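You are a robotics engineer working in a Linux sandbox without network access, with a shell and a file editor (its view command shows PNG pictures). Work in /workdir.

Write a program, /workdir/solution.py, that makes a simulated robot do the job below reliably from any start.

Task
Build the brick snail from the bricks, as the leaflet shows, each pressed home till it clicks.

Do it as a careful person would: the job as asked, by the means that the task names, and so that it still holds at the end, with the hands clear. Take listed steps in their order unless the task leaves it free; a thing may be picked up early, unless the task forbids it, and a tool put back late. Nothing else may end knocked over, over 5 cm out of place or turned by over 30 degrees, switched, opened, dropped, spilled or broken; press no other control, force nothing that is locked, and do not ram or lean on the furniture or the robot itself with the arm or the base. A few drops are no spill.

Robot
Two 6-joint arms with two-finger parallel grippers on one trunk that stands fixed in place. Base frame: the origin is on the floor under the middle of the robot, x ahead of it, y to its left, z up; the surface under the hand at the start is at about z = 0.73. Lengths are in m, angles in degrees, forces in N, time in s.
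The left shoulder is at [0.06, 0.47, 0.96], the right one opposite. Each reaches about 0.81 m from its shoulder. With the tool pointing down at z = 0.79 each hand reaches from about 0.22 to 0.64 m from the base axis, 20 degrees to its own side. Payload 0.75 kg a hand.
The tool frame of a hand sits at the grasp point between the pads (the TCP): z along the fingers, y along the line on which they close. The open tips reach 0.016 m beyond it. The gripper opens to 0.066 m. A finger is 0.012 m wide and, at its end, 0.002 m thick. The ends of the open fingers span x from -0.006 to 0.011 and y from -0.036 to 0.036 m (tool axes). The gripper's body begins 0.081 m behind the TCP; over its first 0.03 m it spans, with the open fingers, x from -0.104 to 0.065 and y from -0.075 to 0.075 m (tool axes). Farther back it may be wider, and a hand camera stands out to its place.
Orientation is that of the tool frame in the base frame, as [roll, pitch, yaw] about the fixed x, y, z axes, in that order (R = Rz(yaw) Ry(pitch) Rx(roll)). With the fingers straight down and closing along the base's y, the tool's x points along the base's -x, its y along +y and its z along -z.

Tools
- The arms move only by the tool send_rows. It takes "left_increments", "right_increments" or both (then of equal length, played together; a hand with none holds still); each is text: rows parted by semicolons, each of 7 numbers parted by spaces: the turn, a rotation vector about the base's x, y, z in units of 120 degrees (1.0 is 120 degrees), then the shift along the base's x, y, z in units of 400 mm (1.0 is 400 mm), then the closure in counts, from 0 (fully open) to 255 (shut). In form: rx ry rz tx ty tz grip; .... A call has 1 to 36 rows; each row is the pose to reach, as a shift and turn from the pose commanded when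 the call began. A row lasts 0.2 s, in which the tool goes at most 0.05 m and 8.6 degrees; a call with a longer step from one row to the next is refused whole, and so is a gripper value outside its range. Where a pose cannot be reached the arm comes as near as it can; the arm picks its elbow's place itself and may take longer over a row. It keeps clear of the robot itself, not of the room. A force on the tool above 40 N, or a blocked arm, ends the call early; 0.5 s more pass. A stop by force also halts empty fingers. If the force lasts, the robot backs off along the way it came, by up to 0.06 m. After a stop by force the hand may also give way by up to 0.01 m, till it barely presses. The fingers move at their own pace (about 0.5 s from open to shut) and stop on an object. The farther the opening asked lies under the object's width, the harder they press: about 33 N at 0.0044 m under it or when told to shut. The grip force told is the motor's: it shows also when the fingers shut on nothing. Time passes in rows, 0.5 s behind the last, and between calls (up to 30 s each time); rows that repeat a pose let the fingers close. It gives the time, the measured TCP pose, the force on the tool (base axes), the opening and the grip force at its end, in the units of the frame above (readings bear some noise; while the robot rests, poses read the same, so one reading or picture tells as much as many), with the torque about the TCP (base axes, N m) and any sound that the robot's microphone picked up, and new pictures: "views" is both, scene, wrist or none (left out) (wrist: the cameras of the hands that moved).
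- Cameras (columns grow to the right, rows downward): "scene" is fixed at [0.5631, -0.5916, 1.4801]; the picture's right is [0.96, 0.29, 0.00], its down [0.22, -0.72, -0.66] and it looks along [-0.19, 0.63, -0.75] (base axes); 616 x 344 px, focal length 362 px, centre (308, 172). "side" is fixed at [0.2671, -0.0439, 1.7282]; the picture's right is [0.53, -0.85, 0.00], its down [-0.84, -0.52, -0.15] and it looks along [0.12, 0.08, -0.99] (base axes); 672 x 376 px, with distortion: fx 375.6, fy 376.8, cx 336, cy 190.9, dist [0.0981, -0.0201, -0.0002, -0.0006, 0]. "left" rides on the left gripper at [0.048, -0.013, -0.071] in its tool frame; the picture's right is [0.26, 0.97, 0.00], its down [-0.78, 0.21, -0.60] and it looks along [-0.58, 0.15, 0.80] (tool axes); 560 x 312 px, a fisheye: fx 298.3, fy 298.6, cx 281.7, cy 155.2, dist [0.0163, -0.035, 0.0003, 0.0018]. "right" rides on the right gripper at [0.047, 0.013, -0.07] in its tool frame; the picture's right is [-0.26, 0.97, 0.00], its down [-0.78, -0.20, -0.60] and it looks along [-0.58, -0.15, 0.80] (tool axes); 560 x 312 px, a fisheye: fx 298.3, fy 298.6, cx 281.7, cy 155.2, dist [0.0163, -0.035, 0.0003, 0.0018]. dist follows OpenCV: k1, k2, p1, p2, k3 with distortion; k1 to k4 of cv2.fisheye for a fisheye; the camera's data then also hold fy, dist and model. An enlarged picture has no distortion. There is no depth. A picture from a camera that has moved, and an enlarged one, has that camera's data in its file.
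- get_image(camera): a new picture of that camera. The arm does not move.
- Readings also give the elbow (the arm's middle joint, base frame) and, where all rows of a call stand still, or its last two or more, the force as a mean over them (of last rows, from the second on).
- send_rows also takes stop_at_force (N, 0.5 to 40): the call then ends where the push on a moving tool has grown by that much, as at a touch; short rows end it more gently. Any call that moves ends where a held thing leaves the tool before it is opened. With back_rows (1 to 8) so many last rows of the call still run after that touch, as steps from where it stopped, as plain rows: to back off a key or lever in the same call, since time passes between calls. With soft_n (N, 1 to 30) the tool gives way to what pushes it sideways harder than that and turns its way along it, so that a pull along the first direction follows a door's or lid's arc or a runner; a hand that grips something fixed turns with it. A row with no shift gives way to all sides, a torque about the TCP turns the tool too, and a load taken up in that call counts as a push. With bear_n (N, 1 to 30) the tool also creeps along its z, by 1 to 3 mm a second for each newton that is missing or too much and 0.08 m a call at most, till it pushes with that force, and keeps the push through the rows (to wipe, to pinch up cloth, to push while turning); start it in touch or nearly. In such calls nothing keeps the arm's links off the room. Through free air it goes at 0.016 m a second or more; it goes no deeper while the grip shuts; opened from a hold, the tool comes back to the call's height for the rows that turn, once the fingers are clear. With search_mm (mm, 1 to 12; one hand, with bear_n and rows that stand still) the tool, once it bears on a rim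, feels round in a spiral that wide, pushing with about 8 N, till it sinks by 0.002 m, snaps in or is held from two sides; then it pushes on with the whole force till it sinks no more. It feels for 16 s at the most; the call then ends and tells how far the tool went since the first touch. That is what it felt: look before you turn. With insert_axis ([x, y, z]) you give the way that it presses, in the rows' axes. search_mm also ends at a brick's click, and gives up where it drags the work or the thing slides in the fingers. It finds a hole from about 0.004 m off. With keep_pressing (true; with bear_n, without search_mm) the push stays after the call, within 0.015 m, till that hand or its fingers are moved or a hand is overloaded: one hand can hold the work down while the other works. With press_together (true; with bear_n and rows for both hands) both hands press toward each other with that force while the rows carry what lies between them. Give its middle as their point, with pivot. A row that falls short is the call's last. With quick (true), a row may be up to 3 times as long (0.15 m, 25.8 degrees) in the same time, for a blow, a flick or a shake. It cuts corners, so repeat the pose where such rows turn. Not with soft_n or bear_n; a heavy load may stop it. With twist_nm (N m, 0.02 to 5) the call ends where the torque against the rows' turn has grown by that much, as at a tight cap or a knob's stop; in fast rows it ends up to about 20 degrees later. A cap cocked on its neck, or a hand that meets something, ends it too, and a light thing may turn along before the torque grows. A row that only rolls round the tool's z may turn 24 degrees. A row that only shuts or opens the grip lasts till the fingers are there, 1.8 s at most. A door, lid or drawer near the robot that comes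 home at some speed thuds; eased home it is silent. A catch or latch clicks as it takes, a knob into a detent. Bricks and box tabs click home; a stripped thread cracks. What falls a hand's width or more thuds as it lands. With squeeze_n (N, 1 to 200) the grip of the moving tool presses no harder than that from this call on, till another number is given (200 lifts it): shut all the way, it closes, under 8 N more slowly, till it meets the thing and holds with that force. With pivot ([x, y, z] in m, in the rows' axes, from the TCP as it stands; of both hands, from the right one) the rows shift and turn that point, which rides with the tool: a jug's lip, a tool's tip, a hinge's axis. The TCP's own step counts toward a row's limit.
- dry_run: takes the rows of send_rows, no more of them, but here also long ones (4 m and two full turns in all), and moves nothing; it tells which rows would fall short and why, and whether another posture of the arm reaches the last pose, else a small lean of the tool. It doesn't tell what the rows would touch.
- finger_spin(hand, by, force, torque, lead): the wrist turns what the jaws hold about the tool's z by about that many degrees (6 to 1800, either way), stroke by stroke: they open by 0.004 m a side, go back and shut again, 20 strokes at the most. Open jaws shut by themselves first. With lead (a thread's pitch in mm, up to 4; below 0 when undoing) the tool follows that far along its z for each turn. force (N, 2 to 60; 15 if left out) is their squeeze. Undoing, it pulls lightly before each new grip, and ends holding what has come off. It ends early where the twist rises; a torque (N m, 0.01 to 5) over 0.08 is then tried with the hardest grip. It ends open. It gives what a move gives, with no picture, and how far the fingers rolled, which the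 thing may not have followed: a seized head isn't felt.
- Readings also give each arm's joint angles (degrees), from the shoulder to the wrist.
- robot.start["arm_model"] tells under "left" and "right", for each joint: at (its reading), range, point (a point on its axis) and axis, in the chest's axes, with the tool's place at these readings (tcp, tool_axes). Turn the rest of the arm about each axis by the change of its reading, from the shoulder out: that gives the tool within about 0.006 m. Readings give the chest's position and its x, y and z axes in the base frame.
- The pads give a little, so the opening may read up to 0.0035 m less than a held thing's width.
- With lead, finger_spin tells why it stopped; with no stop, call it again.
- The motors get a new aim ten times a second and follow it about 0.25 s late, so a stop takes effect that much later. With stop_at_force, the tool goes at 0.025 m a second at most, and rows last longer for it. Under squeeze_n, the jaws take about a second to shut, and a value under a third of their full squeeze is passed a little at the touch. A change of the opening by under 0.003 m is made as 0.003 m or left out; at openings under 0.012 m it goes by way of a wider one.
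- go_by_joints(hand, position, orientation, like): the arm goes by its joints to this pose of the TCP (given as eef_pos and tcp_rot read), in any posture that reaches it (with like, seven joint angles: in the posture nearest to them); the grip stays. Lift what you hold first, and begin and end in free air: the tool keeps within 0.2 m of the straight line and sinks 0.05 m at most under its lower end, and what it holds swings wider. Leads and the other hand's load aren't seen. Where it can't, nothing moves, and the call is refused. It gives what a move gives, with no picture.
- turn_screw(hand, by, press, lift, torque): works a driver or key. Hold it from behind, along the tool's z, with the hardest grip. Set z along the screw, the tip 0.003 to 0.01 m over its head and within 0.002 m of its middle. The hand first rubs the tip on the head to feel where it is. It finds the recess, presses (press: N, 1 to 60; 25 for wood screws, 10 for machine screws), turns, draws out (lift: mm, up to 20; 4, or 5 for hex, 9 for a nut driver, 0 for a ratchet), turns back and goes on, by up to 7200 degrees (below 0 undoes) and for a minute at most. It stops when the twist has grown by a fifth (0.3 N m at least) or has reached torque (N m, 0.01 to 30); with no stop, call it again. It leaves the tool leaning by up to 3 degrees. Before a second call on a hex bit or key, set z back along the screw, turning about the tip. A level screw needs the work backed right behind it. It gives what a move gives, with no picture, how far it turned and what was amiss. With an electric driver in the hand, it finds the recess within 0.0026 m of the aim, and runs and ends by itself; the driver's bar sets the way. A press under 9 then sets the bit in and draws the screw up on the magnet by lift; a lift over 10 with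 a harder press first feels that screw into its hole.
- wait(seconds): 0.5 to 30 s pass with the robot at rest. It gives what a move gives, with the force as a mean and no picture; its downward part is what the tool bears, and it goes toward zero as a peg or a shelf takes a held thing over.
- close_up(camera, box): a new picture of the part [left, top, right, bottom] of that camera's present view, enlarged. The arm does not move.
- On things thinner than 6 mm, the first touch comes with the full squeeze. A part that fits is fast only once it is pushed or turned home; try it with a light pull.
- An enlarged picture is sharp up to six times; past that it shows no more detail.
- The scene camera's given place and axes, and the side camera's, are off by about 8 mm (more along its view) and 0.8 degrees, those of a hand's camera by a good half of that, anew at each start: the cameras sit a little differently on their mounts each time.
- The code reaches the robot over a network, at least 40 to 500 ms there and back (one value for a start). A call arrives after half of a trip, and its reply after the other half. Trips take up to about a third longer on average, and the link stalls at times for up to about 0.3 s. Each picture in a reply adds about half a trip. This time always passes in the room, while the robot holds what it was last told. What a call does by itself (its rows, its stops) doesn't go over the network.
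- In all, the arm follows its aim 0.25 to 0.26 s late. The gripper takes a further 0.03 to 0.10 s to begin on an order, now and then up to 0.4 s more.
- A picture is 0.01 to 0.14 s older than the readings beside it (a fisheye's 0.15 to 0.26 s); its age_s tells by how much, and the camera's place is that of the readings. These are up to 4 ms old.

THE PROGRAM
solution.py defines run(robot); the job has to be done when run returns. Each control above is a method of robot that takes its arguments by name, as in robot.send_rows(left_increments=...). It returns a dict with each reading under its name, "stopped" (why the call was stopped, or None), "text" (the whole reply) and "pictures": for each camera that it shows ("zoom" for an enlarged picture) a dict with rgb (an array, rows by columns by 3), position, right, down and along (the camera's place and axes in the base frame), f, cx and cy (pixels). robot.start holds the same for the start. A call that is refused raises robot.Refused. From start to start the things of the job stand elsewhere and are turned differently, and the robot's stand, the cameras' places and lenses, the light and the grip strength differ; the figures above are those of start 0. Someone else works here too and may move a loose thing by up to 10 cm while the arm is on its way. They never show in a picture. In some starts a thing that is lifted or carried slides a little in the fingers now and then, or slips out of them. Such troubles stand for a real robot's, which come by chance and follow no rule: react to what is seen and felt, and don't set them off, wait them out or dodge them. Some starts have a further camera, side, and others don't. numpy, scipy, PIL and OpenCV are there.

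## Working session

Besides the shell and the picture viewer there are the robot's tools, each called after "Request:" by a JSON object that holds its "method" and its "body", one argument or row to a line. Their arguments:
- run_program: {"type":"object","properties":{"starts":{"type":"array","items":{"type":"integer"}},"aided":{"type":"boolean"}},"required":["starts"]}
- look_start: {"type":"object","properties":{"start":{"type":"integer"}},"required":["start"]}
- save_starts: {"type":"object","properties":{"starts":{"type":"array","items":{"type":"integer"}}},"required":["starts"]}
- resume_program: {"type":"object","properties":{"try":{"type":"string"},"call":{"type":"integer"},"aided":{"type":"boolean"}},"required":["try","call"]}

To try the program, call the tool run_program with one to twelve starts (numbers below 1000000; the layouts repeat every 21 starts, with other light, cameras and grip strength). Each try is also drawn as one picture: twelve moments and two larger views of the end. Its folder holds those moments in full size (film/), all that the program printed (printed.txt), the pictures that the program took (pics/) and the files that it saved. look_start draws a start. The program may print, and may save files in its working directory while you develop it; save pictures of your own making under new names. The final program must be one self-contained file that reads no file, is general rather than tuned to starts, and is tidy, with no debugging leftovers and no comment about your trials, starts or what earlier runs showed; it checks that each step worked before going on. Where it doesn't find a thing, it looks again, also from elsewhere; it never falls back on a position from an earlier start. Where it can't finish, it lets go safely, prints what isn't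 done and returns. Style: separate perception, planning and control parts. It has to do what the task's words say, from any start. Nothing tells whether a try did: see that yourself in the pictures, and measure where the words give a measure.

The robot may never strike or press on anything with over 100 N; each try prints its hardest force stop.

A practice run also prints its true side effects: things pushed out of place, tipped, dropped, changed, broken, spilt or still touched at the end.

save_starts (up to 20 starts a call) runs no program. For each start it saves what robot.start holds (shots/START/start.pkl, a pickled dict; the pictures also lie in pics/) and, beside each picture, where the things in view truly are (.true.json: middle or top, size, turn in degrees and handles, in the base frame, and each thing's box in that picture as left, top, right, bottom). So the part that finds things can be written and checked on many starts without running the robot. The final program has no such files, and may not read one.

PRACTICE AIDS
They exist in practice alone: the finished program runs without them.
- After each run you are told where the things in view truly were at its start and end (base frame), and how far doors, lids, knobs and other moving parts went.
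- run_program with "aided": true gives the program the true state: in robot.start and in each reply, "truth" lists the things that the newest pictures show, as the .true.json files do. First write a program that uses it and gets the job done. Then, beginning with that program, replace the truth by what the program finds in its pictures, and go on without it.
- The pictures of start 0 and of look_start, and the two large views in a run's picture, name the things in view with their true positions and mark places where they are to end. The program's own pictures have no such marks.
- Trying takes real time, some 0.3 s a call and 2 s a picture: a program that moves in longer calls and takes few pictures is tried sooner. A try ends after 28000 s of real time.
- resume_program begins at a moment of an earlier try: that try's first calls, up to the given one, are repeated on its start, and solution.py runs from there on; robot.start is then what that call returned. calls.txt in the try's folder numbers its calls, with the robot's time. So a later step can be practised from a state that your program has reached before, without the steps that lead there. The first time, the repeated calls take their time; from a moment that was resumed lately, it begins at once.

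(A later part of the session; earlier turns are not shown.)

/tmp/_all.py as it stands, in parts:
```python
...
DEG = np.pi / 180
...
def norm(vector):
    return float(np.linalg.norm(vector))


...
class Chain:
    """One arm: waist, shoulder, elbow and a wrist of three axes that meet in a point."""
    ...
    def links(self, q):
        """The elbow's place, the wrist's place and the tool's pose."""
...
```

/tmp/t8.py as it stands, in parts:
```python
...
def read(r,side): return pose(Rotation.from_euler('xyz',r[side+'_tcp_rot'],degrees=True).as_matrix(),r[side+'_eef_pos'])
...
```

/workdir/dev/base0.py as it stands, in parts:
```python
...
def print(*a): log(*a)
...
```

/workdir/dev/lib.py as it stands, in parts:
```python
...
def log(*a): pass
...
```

```bash
cd /workdir && cat src/k_job.py dev/aid.py dev/dbg.py dev/lib.py dev/mk.sh dev/simplan.py dev/e_id.py dev/e_coll.py dev/mont.py
```

```text
# ======================================================================================
# Control: the job.
# ======================================================================================

class Unfinished(Exception):
    """The job cannot go on."""


class Job:
    def __init__(self, robot):
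        self.robot = robot
        self.hands = [Hand(robot, side) for side in ("left", "right")]
        self.chains = [hand.chain for hand in self.hands]
        self.layout = self.builder = None

    def use(self, chain):
        """Takes the other arm out of the way and returns the hand of this one, ready for work."""
        hand, other = sorted(self.hands, key=lambda hand: hand.chain is not chain)
        if other.miss(other.parked) > 0.03:
            other.stand_by()
        if hand.miss(hand.parked) < 0.03:
            hand.stand_by()
        if not hand.has_bearings:
            hand.take_bearings()
        return hand

    def look_over(self):
        for hand in self.hands:
            hand.park()
        self.layout = survey(self.robot, self.layout)
        for hand in self.hands:
            hand.layout = self.layout

    def relay(self, piece, keep_off=()):
        """Moves a brick to a free spot where the building arm can take it."""
        plan = plan_relay(self.chains, self.builder, self.layout, piece, keep_off)
        if not plan:
            raise Setback(f"the {piece} cannot be taken where it lies")
        chain, grasp = plan
        hand = self.use(chain)
        log('RELAY', piece, piece.pose[:2, 3], hand.side, '%.2f' % grasp.cost, grasp.opening, 'lean', grasp.tool[:2, 2]) #D
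        hand.pick_up(piece, grasp)
        _, target = best_put_down(chain, self.builder, self.layout, piece, inverse(hand.held), hand.opening + 10 * MM, keep_off)
        if target is None:
            raise Setback(f"there is no free spot for the {piece}")
        log('  to', target[:2, 3]) #D
        hand.put_down(target)

    def prepare_site(self):
        """Sees to it that one arm reaches all places that are still empty."""
        layout = self.layout
        for _ in range(3):
            if self.builder and farthest_seat(self.builder, layout.plate.pose, layout.missing()) < SEAT_REACH + 0.01:
                return
            site = plan_site(self.chains, layout)
            if not site:
                raise Unfinished("the plate cannot be brought within reach")
            self.builder, layout.plate.pose, goal = site
            log('SITE', self.builder.shoulder, fmt(difference(goal, layout.plate.pose))) #D
            if goal is not layout.plate.pose:
                for piece in in_the_way(layout, goal):
                    self.relay(piece, sweep(layout.plate.pose, goal))
                self.use(self.builder).slide_plate(goal)

    def fetch(self, place):
        """Gets a brick for this place into the building hand."""
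        layout = self.layout
        for _ in range(3):
            pieces = [piece for piece in layout.loose if piece.matches(place)]
            if not pieces:
                raise Setback(f"no loose {place} is to be seen")
            options = [(building_grasp(self.builder, layout, piece, place), piece) for piece in pieces]
            grasp, piece = min(options, key=lambda option: option[0].cost if option[0] else np.inf)
            if grasp:
                hand = self.use(self.builder)
                log('PICK', piece, piece.pose[:2, 3], '%.2f' % grasp.cost, grasp.opening) #D
                hand.pick_up(piece, grasp)
                return hand
            self.relay(piece)
        raise Setback(f"the {place} cannot be brought within reach")

    def add(self, place):
        self.prepare_site()
        hand = self.fetch(place)
        hand.set_brick(place)
        self.layout.built.append(place)
        if not hand.clicked:
            hand.press_from_above(place)
            log('  TOP', hand.clicked) #D

    def recover(self):
        """Frees the hands without dropping anything, and looks the table over."""
        for hand in self.hands:
            if hand.load and hand.opening > 8 * MM and hand.load.kind is not PLATE:
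                hand.go(raised(hand.tool, 15 * MM), pace=0.4)
                _, target = best_put_down(hand.chain, self.builder, self.layout, hand.load, inverse(hand.held), hand.opening + 10 * MM)
                hand.put_down(target)
            elif hand.load:
                hand.let_go()
        self.look_over()

    def build(self):
        self.look_over()
        for place in LEAFLET:
            log('=====', place) #D
            for _ in range(3):
                try:
                    self.add(place)
                    break
                except Setback as trouble:
                    log('SETBACK', trouble) #D
                    self.recover()
            else:
                raise Unfinished(f"the {place} could not be set")


def run(robot):
    job = Job(robot)
    try:
        job.build()
    except (Unfinished, Setback) as trouble:
        print("Not finished:", trouble)
    for hand in job.hands:
        hand.stand_by()


def kind_of(name):
    if 'plate' in name: return PLATE
    if 'sloped' in name: return SLOPE
    if 'round' in name: return ROUND
    for k,v in (('by-two',TWO),('by-three',THREE),('by-four',FOUR)):
        if k in name: return v
def true_pose(t):
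    return flat_pose(t['centre'][0],t['centre'][1],t['foot_top_z'][0],t['yaw']*DEG)
class Ground:
    def __init__(self,T):
        pts=np.array([t['centre'][:2] for t in T if kind_of(t['name'])])
        self.eq=ConvexHull(pts).equations
        self.tall=[Column(flat_pose(t['centre'][0]+.04,t['centre'][1],0,0),np.array([.075,.075]),.81) for t in T if 'sticker' in t['name']]
    def room(self,p): return .035-(p[...,:2]@self.eq[:,:2].T+self.eq[:,2]).max(-1)
    def spots(self,r):
        g=np.array([(x,y,TABLE) for x in np.arange(.2,.75,.015) for y in np.arange(-.45,.45,.015)])
        return g[self.room(g)>r]
def layout_from(T,old=None):
    P=true_pose([t for t in T if 'plate' in t['name']][0]);P[2,3]=TABLE
    if old is not None: P=min((P@t for t in PLATE.twins()),key=lambda p:abs(wrap(yaw_of(p)-yaw_of(old.plate.pose))))
    L=old or Layout(Ground(T),None);L.plate=Piece('green',PLATE,P)
    L.loose=[Piece(t['name'].split()[0],kind_of(t['name']),levelled(true_pose(t))) for t in T if kind_of(t['name']) not in(None,PLATE) and t['foot_top_z'][0]<.733 and t.get('tilt',0)<10]
    return L
def survey(robot,old):
    T=robot.get_image(camera='side')['truth']
    if old: log('TRUTH',[(t['name'],t['centre'],t.get('tilt')) for t in T])
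    return layout_from(T,old)


import pickle, builtins, time
np.set_printoptions(precision=3,suppress=True,linewidth=220)
LOG=open('log.txt','w')
def log(*a): builtins.print(*a,file=LOG,flush=True)
def fmt(d): return '[%6.1f %6.1f %6.1f |%5.1f %5.1f %5.1f]'%(*(d[:3]/MM),*(d[3:]/DEG))
def draw(view,bodies,frame,img=None,col=(0,255,255),screens=()):
    if img is None: img=np.ascontiguousarray(view.rgb[...,::-1]).copy()
    e=edges_in_sight(view,bodies,frame,screens)
    for p in view.project(apply(frame,e.point)):
        cv2.circle(img,tuple(np.rint(p*16).astype(int)),10,col,-1,cv2.LINE_AA,4)
    return img
N=[0]
def save(img,tag):
    N[0]+=1;cv2.imwrite('v%03d_%s.jpg'%(N[0],tag),img);log('      pic',N[0],tag)
import glob,sys,pickle,json,time,os
src=''.join(open(f).read() for f in sorted(glob.glob('/workdir/src/[a-y]_*.py')))
open('/tmp/_all.py','w').write(src)
exec(compile(src,'/tmp/_all.py','exec'))
sys.path.insert(0,'/workdir')
from dev.mont import mont
np.set_printoptions(precision=3,suppress=True,linewidth=200)
def log(*a): pass
def save(*a): pass
def kind_of(name):
    if 'plate' in name: return PLATE
    if 'sloped' in name: return SLOPE
    if 'round' in name: return ROUND
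    for k,v in (('by-two',TWO),('by-three',THREE),('by-four',FOUR)):
        if k in name: return v
def true_pose(t):
    return flat_pose(t['centre'][0],t['centre'][1],t['foot_top_z'][0],t['yaw']*DEG)
def draw(view,bodies,frame,img=None,col=(0,255,255),screens=(),k=1):
    if img is None: img=cv2.resize(np.ascontiguousarray(view.rgb[...,::-1]),None,fx=k,fy=k,interpolation=cv2.INTER_CUBIC)
    e=edges_in_sight(view,bodies,frame,screens)
    for p in view.project(apply(frame,e.point)):
        p=(p+.5)*k-.5
        cv2.circle(img,tuple(np.rint(p*16).astype(int)),14,col,-1,cv2.LINE_AA,4)
    return img
def fmt(d): return '[%6.1f %6.1f %6.1f | %5.1f %5.1f %5.1f]'%(*(d[:3]/MM),*(d[3:]/DEG))
from dev.plot import plot
BGR=dict(yellow=(0,190,240),red=(0,0,220),white=(200,200,200),blue=(220,60,0),black=(0,0,0),green=(60,160,40))
def draw_layout(L,title='',k=450,extra=()):
    im=np.full((int(.7*k),int(1.1*k),3),255,np.uint8)
    P=lambda p:np.rint(np.stack([(.58-p[...,1])*k,(.82-p[...,0])*k],-1)).astype(np.int32)
    g=np.array([(x,y,TABLE) for x in np.arange(.12,.82,.01) for y in np.arange(-.52,.58,.01)])
    for p in P(g[L.ground.room(g)>0]): cv2.circle(im,tuple(p),3,(225,240,245),-1)
    for y in(.47,-.47):
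        for r in(.57,.70): cv2.circle(im,tuple(P(np.array([.06,y]))),int(r*k),(180,180,180),1)
    def box(c,col,th=-1):
        q=P(apply(c.pose,box_corners((*-c.half,0),(*c.half,0))))
        cv2.drawContours(im,[cv2.convexHull(q)],-1,col,th)
    for c in L.ground.tall: box(c,(90,90,90),1)
    for p in [L.plate]+L.loose: box(column_of(p.kind,p.pose),BGR[p.colour])
    for b in L.built: box(column_of(b.kind,L.plate.pose@b.pose),BGR[b.colour])
    for c in extra: box(c,(255,0,255),1)
    cv2.putText(im,title,(5,15),0,.5,(0,0,0));return im
#!/bin/bash
# usage: mk.sh [extra files]  -> solution.py = sources + debug helpers + extras ; mk.sh final -> clean
cd /workdir
if [ "$1" = final ]; then cat src/[a-y]_*.py | grep -v '#D$' > solution.py; else cat src/[a-y]_*.py dev/dbg.py "$@" > solution.py; fi
python3 -m py_compile solution.py && echo built
exec(open('/workdir/dev/lib.py').read());exec(open('/workdir/dev/aid.py').read())
ALL=pickle.load(open('/workdir/dev/layouts.pkl','rb'));d=pickle.load(open('/workdir/shots/0/start.pkl','rb'))
C=[Chain(d['arm_model'][s],shift(0,0,.96)) for s in('left','right')]
for s in map(int,sys.argv[1:]) if len(sys.argv)>1 else range(20):
    t0=time.time();L=layout_from(ALL[s]);site=plan_site(C,L);out=[]
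    if not site: print(s,'NO SITE');continue
    b,L.plate.pose,goal=site;out.append('%s %s'%('LR'[C.index(b)],fmt(difference(goal,L.plate.pose))))
    def relay(p,keep=()):
        plan=plan_relay(C,b,L,p,keep)
        if not plan: out.append('FAIL-'+str(p));return False
        c,g=plan;cost,tg=best_put_down(c,b,L,p,g.tool,g.opening,keep);p.pose=tg;out.append('%s%.1f/%.1f'%('LR'[C.index(c)],g.cost,cost));return True
    if goal is not L.plate.pose:
        for p in in_the_way(L,goal): relay(p,sweep(L.plate.pose,goal))
        out.append('plate%d'%len(grasps(b,L,L.plate)));L.plate.pose=goal
    for place in LEAFLET:
        for k in range(3):
            o=[(building_grasp(b,L,p,place),p) for p in L.loose if p.matches(place)]
            g,p=min(o,key=lambda o:o[0].cost if o[0] else 1e9)
            if g or not relay(p): break
        out.append('(%.1f)'%g.cost if g else 'NONE');L.loose.remove(p);L.built.append(place)
    print(s,' '.join(out),'%.0fs'%(time.time()-t0),flush=True)
def run(robot):
    arm=Hand(robot,'right');other=Hand(robot,'left');other.go(other.ready)
    rng=np.random.default_rng(2);C=arm.chain;L=[]
    def go(goal,pace,hold):
        last,at=arm.aim,arm.joints;q=C.solve(goal)
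        lag=np.clip(last-at-arm._sag(at),-PLAY,PLAY)
        lead=np.where(np.abs(q-at)>0.04*DEG,PLAY*np.sign(q-at),lag)
        taut=last+lead-lag
        aims=arm._line(last,taut,1.)+arm._line(taut,q+arm._sag(q)+lead,pace)
        arm._send(aims);j1=arm.joints.copy();f=arm.reply['right_ft_force']
        if hold: arm._note(robot.wait(seconds=1))
        L.append(dict(at=at,q=q,aims=np.array([last]+aims),j=j1,j2=arm.joints.copy(),pace=pace,f=f,read=arm.reply['right_joint angles']))
    for k in range(22):
        r=rng.uniform(.33,.57);b=rng.uniform(20,55)*DEG;roll=rng.uniform(-120,120)*DEG
        g=flat_pose(.06+r*np.cos(b),-.47+r*np.sin(b),.9,b+roll)@DOWN
        go(g,1,k%2)
        g=raised(g,-.03);go(g,.5,k%2)
        for i in range(4):
            d=rng.normal(size=3)*.004;go(shift(*d)@g,rng.choice([1,.3,.1]),k%4==0)
    pickle.dump((L,C.__dict__),open('log.pkl','wb'))
def tiles(view, grain=0.8*MM, overlap=90*MM):
    ground=np.array([(x,y,TABLE) for x in np.linspace(.19,.77,30) for y in np.linspace(-.48,.48,45)])
    pixels=view.pixels(ground);keep=view.shows(pixels,0);pixels,ground=pixels[keep],ground[keep]
    depth=np.linalg.norm(ground-view.frame[:3,3],axis=1)
    boxes=[]
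    while len(pixels):
        k=pixels[:,1].argmin();scale=view.focal/depth[k]
        size=np.minimum(view.size*grain*scale,view.size);margin=overlap/2*scale
        band=pixels[:,1]<pixels[k,1]+size[1]-2*margin
        low=np.clip(np.array([pixels[band,0].min(),pixels[k,1]])-margin,0,view.size-size);high=low+size
        done=((pixels>=np.where(low>0,low+margin-1,-1))&(pixels<=np.where(high<view.size,high-margin,1e9))).all(1)
        boxes.append([*low.round().tolist(),*high.round().tolist()]);pixels,depth=pixels[~done],depth[~done]
    return boxes
def park_pose(arm):
    sg=np.sign(arm.chain.shoulder[1]);b=70*DEG*sg
    return flat_pose(arm.chain.shoulder[0]+.22*np.cos(b),arm.chain.shoulder[1]+.22*np.sin(b),.98,b)@DOWN
def slim(p): return {k:v for k,v in p.items()}
def run(robot):
    arms=[Arm(robot,s) for s in('left','right')];D=dict(truth=robot.start['truth'],fixed=[],wrist=[])
    for a in arms:
        v=a.look();D['wrist'].append(('start',a.side,v.rgb,v.focal,v.centre,a.tool,a.mount,a.opening,a.joints))
    for a in arms:
        sg=np.sign(a.chain.shoulder[1]);a.go(flat_pose(.32,.42*sg,.98,0)@DOWN,park_pose(a));state(a,'park')
    for cam in('side','scene'):
        if cam not in robot.start['pictures']: continue
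        p=robot.get_image(camera=cam)['pictures'][cam];D[cam]=p
        bs=tiles(View(p));log(cam,bs)
        for b in bs: D['fixed'].append((cam,robot.close_up(camera=cam,box=b)['pictures']['zoom']))
    for a in arms:
        sg=np.sign(a.chain.shoulder[1]);a.go(flat_pose(.32,.42*sg,.98,0)@DOWN)
        for x,t in((.27,0),(.42,10),(.5,30)):
            a.go(flat_pose(x,.22*sg,.93,0)@pose(turn((0,-t*DEG,0)))@DOWN);state(a)
            v=a.look();D['wrist'].append(('sweep',a.side,v.rgb,v.focal,v.centre,a.tool,a.mount,a.opening,a.joints))
        a.go(flat_pose(.32,.42*sg,.98,0)@DOWN)
    D['end']=truth(robot);D['model']=robot.start['arm_model']
    pickle.dump(D,open('log.pkl','wb'))
import sys,cv2,numpy as np
def mont(ims,cols,out,size=None):
    if size: ims=[cv2.resize(i,(size,int(size*i.shape[0]/i.shape[1])),interpolation=cv2.INTER_AREA) for i in ims]
    h=max(i.shape[0] for i in ims);w=max(i.shape[1] for i in ims)
    rows=(len(ims)+cols-1)//cols
    o=np.zeros((rows*h,cols*w,3),np.uint8)
    for k,i in enumerate(ims): o[k//cols*h:k//cols*h+i.shape[0],k%cols*w:k%cols*w+i.shape[1]]=i
    cv2.imwrite(out,o)
if __name__=='__main__':
    mont([cv2.imread(f) for f in sys.argv[4:]],int(sys.argv[2]),sys.argv[1],int(sys.argv[3]))
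```

View /workdir/runs/017_start8/film.png

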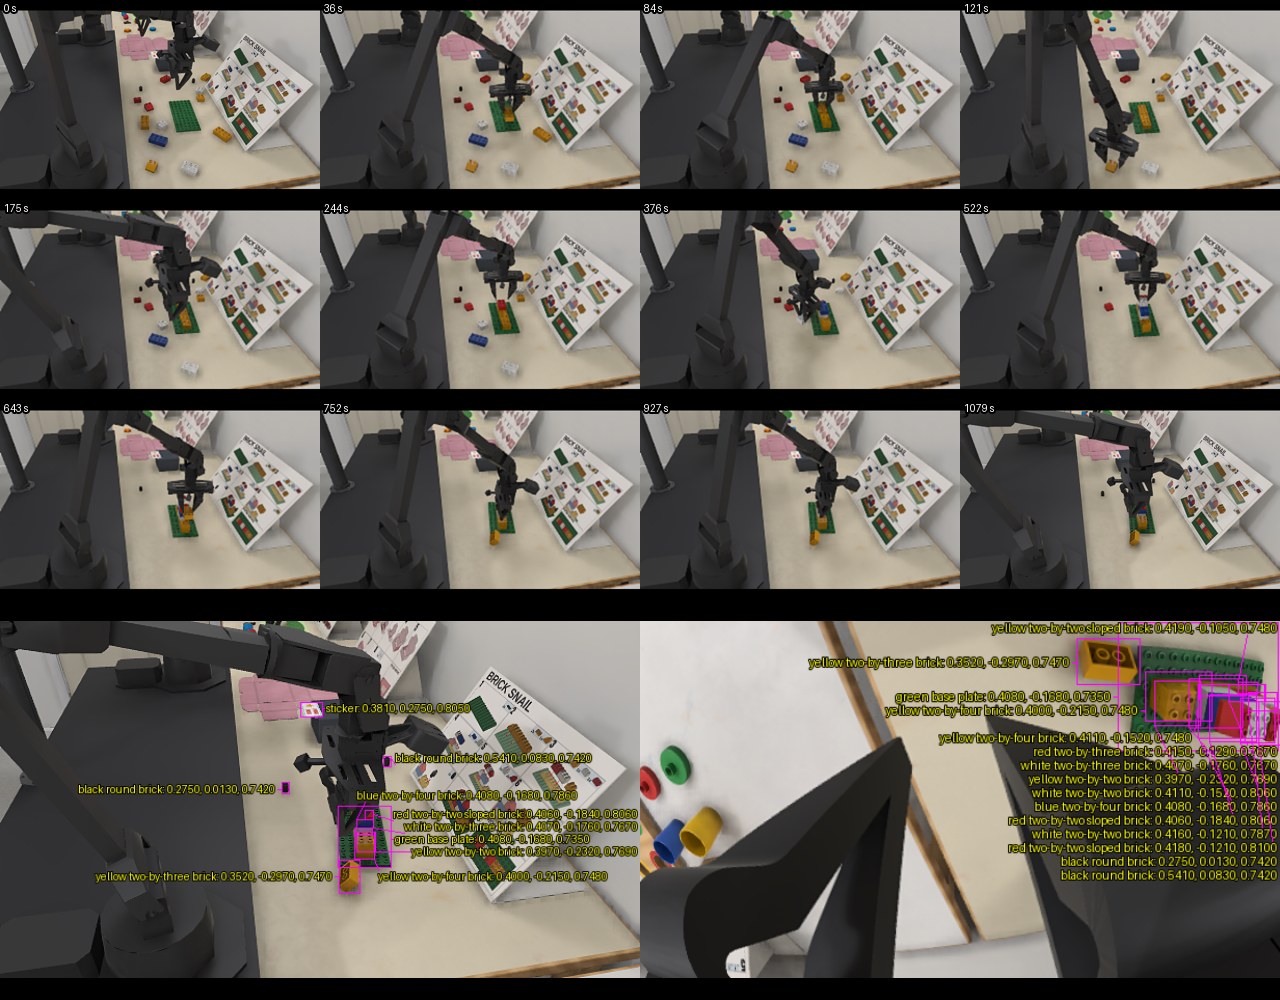

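```bash
cd /workdir && grep -n "=====\|SET\|TOP\|SOUND\|STOPPED\|RELAY" runs/017_start8/log.txt | head -90; tail -30 runs/017_start8/printed.txt | cut -c1-250; head -5 runs/017_start8/calls.txt | cut -c1-200
```

```text
5:===== yellow 2x4 brick
52:      SOUND heard: click
59:  SET yellow 2x4 brick attempts 4 clicked True
61:===== yellow 2x4 brick
107:      SOUND heard: click
114:  SET yellow 2x4 brick attempts 6 clicked True
116:===== yellow 2x2 slope
153:      SOUND heard: click
160:  SET yellow 2x2 slope attempts 3 clicked True
162:===== red 2x3 brick
169:RELAY red 2x3 brick [0.41  0.117] left 0.02 0.0636 lean [-0. -0.]
249:      SOUND heard: click
256:  SET red 2x3 brick attempts 6 clicked True
258:===== white 2x3 brick
281:      SOUND heard: click
288:  SET white 2x3 brick attempts 1 clicked True
290:===== yellow 2x2 brick
291:RELAY yellow 2x2 brick [ 0.528 -0.066] right 0.98 0.0476 lean [-0.    -0.342]
334:      SOUND heard: click
341:  SET yellow 2x2 brick attempts 1 clicked True
343:===== blue 2x4 brick
379:      SOUND heard: click
386:  SET blue 2x4 brick attempts 4 clicked True
388:===== white 2x2 brick
419:      SOUND heard: click
426:  SET white 2x2 brick attempts 3 clicked True
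428:===== red 2x2 slope
439:SETBACK the fingers do not get down to the red 2x2 slope
487:  SET red 2x2 slope attempts 3 clicked False
493:      STOPPED stopped in row 3 (right hand): the force on the tool passed its limit at 41 N (the readings are from after the stop); the commanded pose is now the measured one
495:      STOPPED stopped in row 8 (right hand): the force on the tool passed its limit at 40 N (the readings are from after the stop); the commanded pose is now the measured one
499:  TOP False
500:===== white 2x2 brick
501:RELAY white 2x2 brick [ 0.544 -0.009] right 1.60 0.0476 lean [0.  0.5]
565:      SOUND heard: click
572:  SET white 2x2 brick attempts 4 clicked True
574:===== red 2x2 slope
625:      SOUND heard: click
632:  SET red 2x2 slope attempts 5 clicked True
634:===== yellow 2x3 brick
637:RELAY yellow 2x3 brick [0.614 0.107] left 1.62 0.0636 lean [-0.  -0.5]
679:      SOUND heard: click
686:  SET yellow 2x3 brick attempts 1 clicked True
688:===== black round
742:      SOUND heard: pop, pop
749:SETBACK the plate is not where it was seen
944:SETBACK the black round does not find its studs
1151:SETBACK the black round does not find its studs
Not finished: the black round could not be set
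1 3.6 s send_rows
2 6.7 s send_rows
3 8.9 s send_rows
4 12.0 s send_rows
5 12.1 s get_image
```

```bash
cd /workdir && sed -n 428,500p runs/017_start8/log.txt | cut -c1-200; echo ....; sed -n 686,752p runs/017_start8/log.txt | cut -c1-200
```

```text
===== red 2x2 slope
PICK red 2x2 slope [ 0.24  -0.022] 0.05 0.0476
      go [  -0.4    1.6    3.3 |  0.5  -0.3   0.1] t 402 w 0.0474 
    sight slope 2 rise 0 0.75 0.88 n163 [   3.9   -0.4   -1.8 |  0.0  -0.1   0.6]
      pic 69 locate
      go [   0.3   -0.7   -0.6 | -0.1  -0.0  -0.1] t 404 w 0.0474 
    sight slope 2 rise 0 0.68 0.64 n147 [  -0.2   -0.2    0.9 |  0.3   0.1   0.1]
      pic 70 locate
      go [   0.4   -0.8    5.4 | -0.5   0.1  -0.2] t 405 w 0.0474 
      go [   0.6   -0.3    4.8 | -0.3  -0.0  -0.1] t 406 w 0.0474 
      go [   0.6   -0.4    4.6 | -0.3   0.1  -0.1] t 407 w 0.0474 
SETBACK the fingers do not get down to the red 2x2 slope
      go [  -6.0   -9.4   -2.2 | -0.4   0.5  -0.2] t 410 w 0.0554 
      go [  -2.1   -1.7   -0.8 | -0.3  -0.1   0.1] t 415 w 0.0474 
      go [   3.2    9.8    2.8 | -0.4  -0.5   0.0] t 418 w 0.0474 
TRUTH [('green base plate', [0.413, -0.179, 0.735], 0), ('yellow two-by-two sloped brick', [0.419, -0.115, 0.748], 0), ('yellow two-by-four brick', [0.408, -0.227, 0.748], 0), ('yellow two-by-four bri
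      go [  -1.0   -6.5   -2.0 | -0.5   0.9  -0.4] t 422 w 0.0474 
PICK red 2x2 slope [ 0.246 -0.026] 0.05 0.0476
      go [   0.4    1.4   -0.5 |  0.7   0.5  -0.0] t 427 w 0.0474 
    sight slope 2 rise 0 0.75 0.82 n147 [  -2.9    3.2    0.9 | -0.1   0.2   0.6]
      pic 71 locate
      go [   0.6    1.3    0.2 |  0.2   0.2   0.3] t 429 w 0.0474 
    sight slope 2 rise 0 0.67 0.58 n147 [   0.5   -0.7    0.0 | -0.0   0.2   0.0]
      pic 72 locate
      go [  -0.5    1.2   -0.1 |  0.1  -0.1   0.2] t 430 w 0.0474 
      go [  -0.7   -1.2   -0.9 | -0.2  -0.1  -0.3] t 431 w 0.0474 
      go [  -0.8   -1.3   -1.2 | -0.2  -0.1  -0.2] t 432 w 0.0474 
      go [  -0.6   -1.2   -0.6 | -0.2  -0.1  -0.2] t 433 w 0.0474 
      go [  -0.2    0.9    2.7 | -0.1   0.1   0.6] t 434 w 0.0474 
      go [   0.1    1.6    2.8 |  0.1   0.1   0.9] t 436 w 0.0474 
      go [   0.1    1.6    2.7 |  0.1   0.1   0.9] t 436 w 0.0474 
    shut 0.0305 33.2
      go [   2.4    1.7   -0.0 |  0.0   0.0  -0.3] t 439 w 0.0305 
    held 0.71 n122 [  -0.4    0.2   -0.5 | -0.3  -0.1   0.8]
      go [   1.5    2.1   16.9 |  1.5  -1.2  -0.3] t 442 w 0.0305 
    held 0.76 n123 [  -0.1   -0.1    0.2 |  0.2   0.2   0.0]
    sight plate 12 rise 0 0.80 0.85 n889 [  -2.7    1.8    2.1 | -0.2   0.3  -0.3]
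      pic 73 site
      go [  -0.6    1.8   -6.1 | -0.5   0.5  -0.1] t 444 w 0.0305 
    held 0.71 n122 [   0.1   -0.1   -0.1 |  0.2   0.2   0.0]
    sight plate 12 rise 0 0.82 0.85 n625 [  -0.7    0.0   -1.2 |  0.1   0.0  -0.0]
      pic 74 site
    REL [   1.1   -1.1    2.4 |  0.1  -0.1  -0.1]
      go [   0.2   -0.5   -3.9 | -0.3   0.2   0.3] t 448 w 0.0305 
    held 0.70 n123 [  -0.0    0.1   -0.1 | -0.2  -0.2   0.1]
    sight plate 12 rise 0 0.83 0.86 n599 [   0.6   -3.1    4.6 |  2.3  -0.3  -0.4]
      pic 75 site
    REL [  -3.9    1.6   -2.4 |  0.5   0.6  -0.6]
      go [  -0.7   -0.2   -0.0 |  0.0   0.1  -0.4] t 452 w 0.0305 
    held 0.70 n122 [  -0.1   -0.2    0.3 |  0.3   0.2  -0.1]
    sight plate 12 rise 0 0.81 0.85 n743 [   0.0   -2.8   -4.1 | -2.2   0.3  -0.0]
      pic 76 site
    REL [  -0.9   -0.6    2.5 | -0.1  -0.0   0.1]
      push 30 [3.6, 5.7, 31.2] z 826.2 w 0.0304
    held 0.73 n122 [  -0.2    0.2   -0.9 | -0.8  -0.4  -0.3]
    sight plate 12 rise 0 0.82 0.85 n589 [  -0.2   -0.1   -0.8 |  0.0   0.1   0.1]
      pic 77 site
    REL [  -0.3   -1.2    3.3 |  0.3  -0.5   0.3]
      push 0 [0.4, 1.2, 1.3] z 826.9 w 0.0304
  SET red 2x2 slope attempts 3 clicked False
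      go [   0.6    0.2   -2.6 |  0.0   0.0   0.0] t 462 w 0.0394 
      go [   0.6   -0.7    1.8 |  0.0  -0.1   0.1] t 464 w 0.0144 
      go [   0.9   -0.9    0.1 |  0.0   0.1  -0.3] t 465 w 0.0144 
      go [   0.6   -0.4    4.0 |  0.1  -0.1  -0.2] t 466 w 0.0145 touch
      push 22 [6.8, 6.3, 29.0] z 838.2 w 0.0145
      STOPPED stopped in row 3 (right hand): the force on the tool passed its limit at 41 N (the readings are from after the stop); the commanded pose is now the measured one
      push 30 [-4.0, -3.6, -0.4] z 838.8 w 0.0144
      STOPPED stopped in row 8 (right hand): the force on the tool passed its limit at 40 N (the readings are from after the stop); the commanded pose is now the measured one
      push 36 [-2.8, -2.3, 0.0] z 838.7 w 0.0144
      push 0 [2.4, 2.2, -2.2] z 838.9 w 0.0144
      go [   1.6    0.9    3.3 |  0.5  -0.5  -0.4] t 474 w 0.0144 
  TOP False
===== white 2x2 brick
....
  SET yellow 2x3 brick attempts 1 clicked True
      go [  -0.2   -0.4    1.3 |  0.4  -0.6   0.1] t 654 w 0.0394 
===== black round
PICK black round [0.272 0.055] 0.17 0.0316
      go [   0.7    0.6    3.0 |  0.2  -0.1   0.1] t 659 w 0.0314 
    sight round 1 rise 0 0.66 0.64 n77 [   0.0    5.2   -1.6 |  0.2   0.3   0.6]
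      pic 106 locate
      go [  -0.1   -0.9   -2.8 | -0.5   0.0  -0.2] t 661 w 0.0314 
    sight round 1 rise 0 0.58 0.61 n76 [   0.8    0.4   -0.0 |  0.1   0.4   1.2]
      pic 107 locate
      go [  -0.0    0.3    0.1 | -0.2   0.2   0.0] t 662 w 0.0314 
      go [   2.1   -0.2   -0.2 |  0.4  -0.1   0.1] t 663 w 0.0314 
      go [   0.1   -0.5   -2.8 |  0.1   0.0   0.0] t 664 w 0.0314 
      go [  -0.3   -1.4   -2.1 | -0.3   0.0   0.0] t 665 w 0.0314 
    shut 0.0144 32.5
      go [  -0.3   -1.2   -0.2 | -0.2   0.2   0.0] t 668 w 0.0144 
    held 0.65 n49 [   0.3   -0.1    0.5 | -0.4   0.6   0.1]
      go [   2.9    2.0    3.1 |  0.1  -0.6  -0.1] t 672 w 0.0144 
    held 0.61 n49 [   0.2    0.0   -0.4 |  0.2  -0.1   0.0]
    sight plate 12 rise 0 0.75 0.84 n1436 [   3.9   -4.1    0.8 |  0.3  -0.7   0.2]
      pic 108 site
      go [  -3.2   -0.1   -1.4 | -0.1   0.3  -0.6] t 675 w 0.0144 
    held 0.63 n49 [   0.0   -0.0   -0.1 |  0.1  -0.1   0.0]
    sight plate 12 rise 0 0.73 0.81 n955 [  -0.2   -0.2   -0.1 |  0.1  -0.0   0.0]
      pic 109 site
    REL [   1.4    0.5    3.4 |  0.0  -0.3   0.1]
      go [  -0.7   -0.5    0.6 |  0.1   0.2   0.4] t 679 w 0.0144 
    held 0.62 n49 [   0.0    0.0   -0.0 | -0.1   0.0   0.0]
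    sight plate 12 rise 0 0.73 0.81 n976 [  -0.3    0.4    0.7 | -0.0   0.1   0.0]
      pic 110 site
    REL [  -0.6    1.0    2.2 |  0.2   0.2  -0.4]
      go [  -0.1   -0.9    0.2 |  0.2  -0.3   0.0] t 683 w 0.0144 
    held 0.63 n49 [   0.1    0.1   -0.0 | -0.2   0.2   0.0]
    sight plate 12 rise 0 0.72 0.82 n985 [   0.5   -0.1   -0.0 |  0.1  -0.1   0.1]
      pic 111 site
    REL [   1.7   -0.7    2.7 | -0.0  -0.4  -0.0]
      go [   0.4   -0.1   -0.7 | -0.1   0.2   0.1] t 686 w 0.0144 
    held 0.59 n49 [   0.0    0.0   -0.1 |  0.1  -0.1   0.0]
    sight plate 12 rise 0 0.73 0.81 n975 [  -0.0    0.0   -0.1 |  0.0   0.0  -0.1]
      pic 112 site
    REL [   1.5    1.7    3.1 |  0.3  -0.3   0.0]
      go [  -0.5   -2.1    1.6 | -0.1   0.0  -0.3] t 691 w 0.0144 
    held 0.64 n49 [  -0.1   -0.0    0.1 | -0.0   0.2   0.0]
    sight plate 12 rise 0 0.72 0.81 n983 [  -0.2   -0.0   -0.1 | -0.0  -0.0   0.1]
      pic 113 site
    REL [   0.2   -1.3    2.8 |  0.0   0.0  -0.1]
      go [   0.3   -1.3    1.6 | -0.3   0.1  -0.1] t 695 w 0.0144 
    held 0.63 n49 [   0.0   -0.0   -0.1 |  0.1  -0.2   0.0]
    sight plate 12 rise 0 0.73 0.81 n991 [   0.6   -0.0   -0.2 | -0.0  -0.0   0.0]
      pic 114 site
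    REL [   0.6   -1.3    3.1 | -0.1   0.1   0.1]
      go [  -1.1   -1.0    1.2 |  0.1   0.0  -0.1] t 699 w 0.0144 
    held 0.63 n49 [  -0.0   -0.0   -0.0 |  0.0   0.0   0.0]
    sight plate 12 rise 0 0.73 0.82 n983 [   0.0   -0.3    0.6 | -0.0   0.0  -0.0]
      pic 115 site
    REL [  -0.2    0.8    2.5 | -0.1   0.0  -0.1]
      SOUND heard: pop, pop
      push 30 [-0.4, -0.8, 2.3] z 796.4 w 0.0144
    held 0.64 n50 [  -0.5    0.1   -1.4 | -1.0  -0.3   0.0]
    sight plate 12 rise 0 0.41 0.46 n499 [  -3.5    4.4   -0.4 |  0.1  -0.3  -3.8]
    sight plate 12 rise 0.006 0.40 0.46 n495 [  -3.5    4.3   -1.0 | -0.3   0.1  -3.9]
    sight plate 12 rise -0.006 0.31 0.35 n629 [  -6.1  -11.2   -0.5 |  0.2  -0.6  -3.8]
      pic 116 lost
SETBACK the plate is not where it was seen
      go [  -1.3   -0.3   -2.7 | -0.3   0.1  -0.1] t 705 w 0.0144 
      go [  -2.4    1.2    1.4 | -0.3  -0.2   0.3] t 710 w 0.0144 
    held 0.66 n50 [   0.0    0.0   -0.0 | -0.0  -0.2   0.1]
```

```bash
cd /workdir && awk '$2>640 && $2<725' runs/017_start8/calls.txt | tr '\n' ';'; ls runs/017_start8/*.jpg | tail -130 | head -40 | xargs -n1 basename | tr '\n' ' '
```

```text
462 642.8 s send_rows;463 643.0 s close_up;464 644.8 s send_rows;465 644.9 s close_up;466 647.2 s send_rows;467 649.0 s send_rows;468 649.2 s close_up;469 651.5 s send_rows;470 652.8 s send_rows;471 654.0 s send_rows;472 655.3 s send_rows;473 659.1 s send_rows;474 659.2 s close_up;475 660.7 s send_rows;476 660.8 s close_up;477 662.0 s send_rows;478 663.2 s send_rows;479 664.3 s send_rows;480 665.3 s send_rows;481 666.6 s send_rows;482 667.8 s send_rows;483 668.0 s close_up;484 672.3 s send_rows;485 672.5 s close_up;486 674.9 s send_rows;487 675.0 s close_up;488 677.3 s send_rows;489 678.8 s send_rows;490 678.9 s close_up;491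 681.2 s send_rows;492 682.6 s send_rows;493 682.8 s close_up;494 685.1 s send_rows;495 686.5 s send_rows;496 686.7 s close_up;497 689.6 s send_rows;498 691.1 s send_rows;499 691.2 s close_up;500 693.5 s send_rows;501 695.0 s send_rows;502 695.1 s close_up;503 697.5 s send_rows;504 698.9 s send_rows;505 699.0 s close_up;506 701.3 s send_rows;507 703.2 s send_rows;508 703.3 s close_up;509 705.0 s send_rows;510 709.9 s send_rows;511 710.0 s close_up;512 711.8 s send_rows;513 713.8 s send_rows;514 715.1 s send_rows;515 718.1 s send_rows;516 722.6 s send_rows;v059_site.jpg v060_site.jpg v061_site.jpg v062_locate.jpg v063_locate.jpg v064_site.jpg v065_site.jpg v066_site.jpg v067_site.jpg v068_site.jpg v069_locate.jpg v070_locate.jpg v071_locate.jpg v072_locate.jpg v073_site.jpg v074_site.jpg v075_site.jpg v076_site.jpg v077_site.jpg v078_locate.jpg v079_locate.jpg v080_locate.jpg v081_locate.jpg v082_site.jpg v083_site.jpg v084_site.jpg v085_site.jpg v086_site.jpg v087_site.jpg v088_site.jpg v089_locate.jpg v090_locate.jpg v091_site.jpg v092_site.jpg v093_site.jpg v094_site.jpg v095_site.jpg v096_site.jpg v097_site.jpg v098_site.jpg 
```

```bash
cd /workdir && cat > /tmp/a18.py <<'E'
exec(open('/workdir/dev/lib.py').read())
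for s in (8,9):
    L,cd=pickle.load(open(f'/workdir/runs/018_start{s}/log.pkl','rb'))
    C=Chain.__new__(Chain);C.__dict__=cd
    for name,sel in(('small',lambda i:i%6>=2),('down',lambda i:i%6==1),('big',lambda i:i%6==0)):
        out=[]
        for j in range(6):
            A=[];b=[]
            for i,l in enumerate(L):
                if not sel(i): continue
                mv=l['j'][j]-l['at'][j]
                if abs(mv)<0.12*DEG: continue
                r=norm((C.links(l['j'])[1]-C.shoulder)[:2])-.45
                A.append([1,r,np.sign(mv),np.sign(mv)*r]);b.append((l['aims'][-1][j]-l['j'][j])/DEG)
            A=np.array(A);b=np.array(b)
            if len(b)<8: out.append('j%d -'%j);continue
            x=np.linalg.lstsq(A,b,rcond=None)[0]
            out.append('j%d n%d sag %.2f%+.2f play %.2f%+.2f res %.2f'%(j,len(b),*x,np.std(b-A@x)))
        print(s,name);print('   '+'\n   '.join(out))
E
python3 /tmp/a18.py
```

```text
8 small
   j0 n73 sag 0.02-0.55 play 0.10-0.14 res 0.11
   j1 n81 sag -1.25-2.55 play 0.78+1.30 res 0.19
   j2 n81 sag -0.32-0.31 play 0.40+0.73 res 0.31
   j3 n33 sag 0.05+0.08 play 0.09+0.98 res 0.14
   j4 n77 sag 0.03-0.44 play 0.17+0.32 res 0.29
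   j5 n76 sag 0.07-0.92 play 0.09-0.05 res 0.21
8 down
   j0 n8 sag -0.02-0.95 play 0.02+0.65 res 0.12
   j1 n22 sag -0.25-0.61 play -0.25-0.61 res 0.15
   j2 n22 sag 0.08+0.52 play 0.08+0.52 res 0.22
   j3 n8 sag -0.08+3.48 play 0.05+1.31 res 0.14
   j4 n22 sag -0.14-0.89 play 0.14+0.89 res 0.21
   j5 n15 sag 0.01+0.21 play 0.12-0.83 res 0.20
8 big
   j0 n21 sag -0.01-0.77 play 0.13-1.06 res 0.15
   j1 n22 sag -1.27-2.97 play 0.80+1.83 res 0.20
   j2 n22 sag -0.27+1.61 play 0.50+0.11 res 0.43
   j3 n16 sag 0.09-0.15 play -0.12-0.02 res 0.13
   j4 n22 sag 0.04-1.18 play 0.15-0.58 res 0.36
   j5 n22 sag 0.04-0.23 play 0.39-1.37 res 0.18
9 small
   j0 n58 sag -0.10+0.45 play 0.15-0.26 res 0.11
   j1 n79 sag -1.35-2.76 play 0.76+1.49 res 0.25
   j2 n83 sag -0.30+0.98 play 0.45+0.64 res 0.29
   j3 n34 sag 0.06+0.08 play 0.07+0.13 res 0.16
   j4 n80 sag 0.11-0.83 play 0.14+0.35 res 0.31
   j5 n72 sag -0.12+0.69 play 0.10-0.04 res 0.19
9 down
   j0 -
   j1 n22 sag -0.28-0.66 play -0.28-0.66 res 0.18
   j2 n22 sag 0.08+0.58 play 0.08+0.58 res 0.31
   j3 n12 sag -0.01+0.36 play 0.12-0.50 res 0.16
   j4 n22 sag -0.08-0.86 play 0.08+0.86 res 0.34
   j5 n16 sag -0.10+0.44 play 0.05+0.83 res 0.18
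9 big
   j0 n22 sag -0.06-0.46 play 0.17-0.64 res 0.13
   j1 n22 sag -1.25-3.38 play 0.77+2.14 res 0.15
   j2 n22 sag -0.41+0.67 play 0.44+1.37 res 0.25
   j3 n19 sag 0.10-0.01 play -0.14+0.21 res 0.14
   j4 n22 sag 0.22-0.54 play 0.17-0.39 res 0.19
   j5 n22 sag -0.02+0.01 play 0.40-0.36 res 0.20
```

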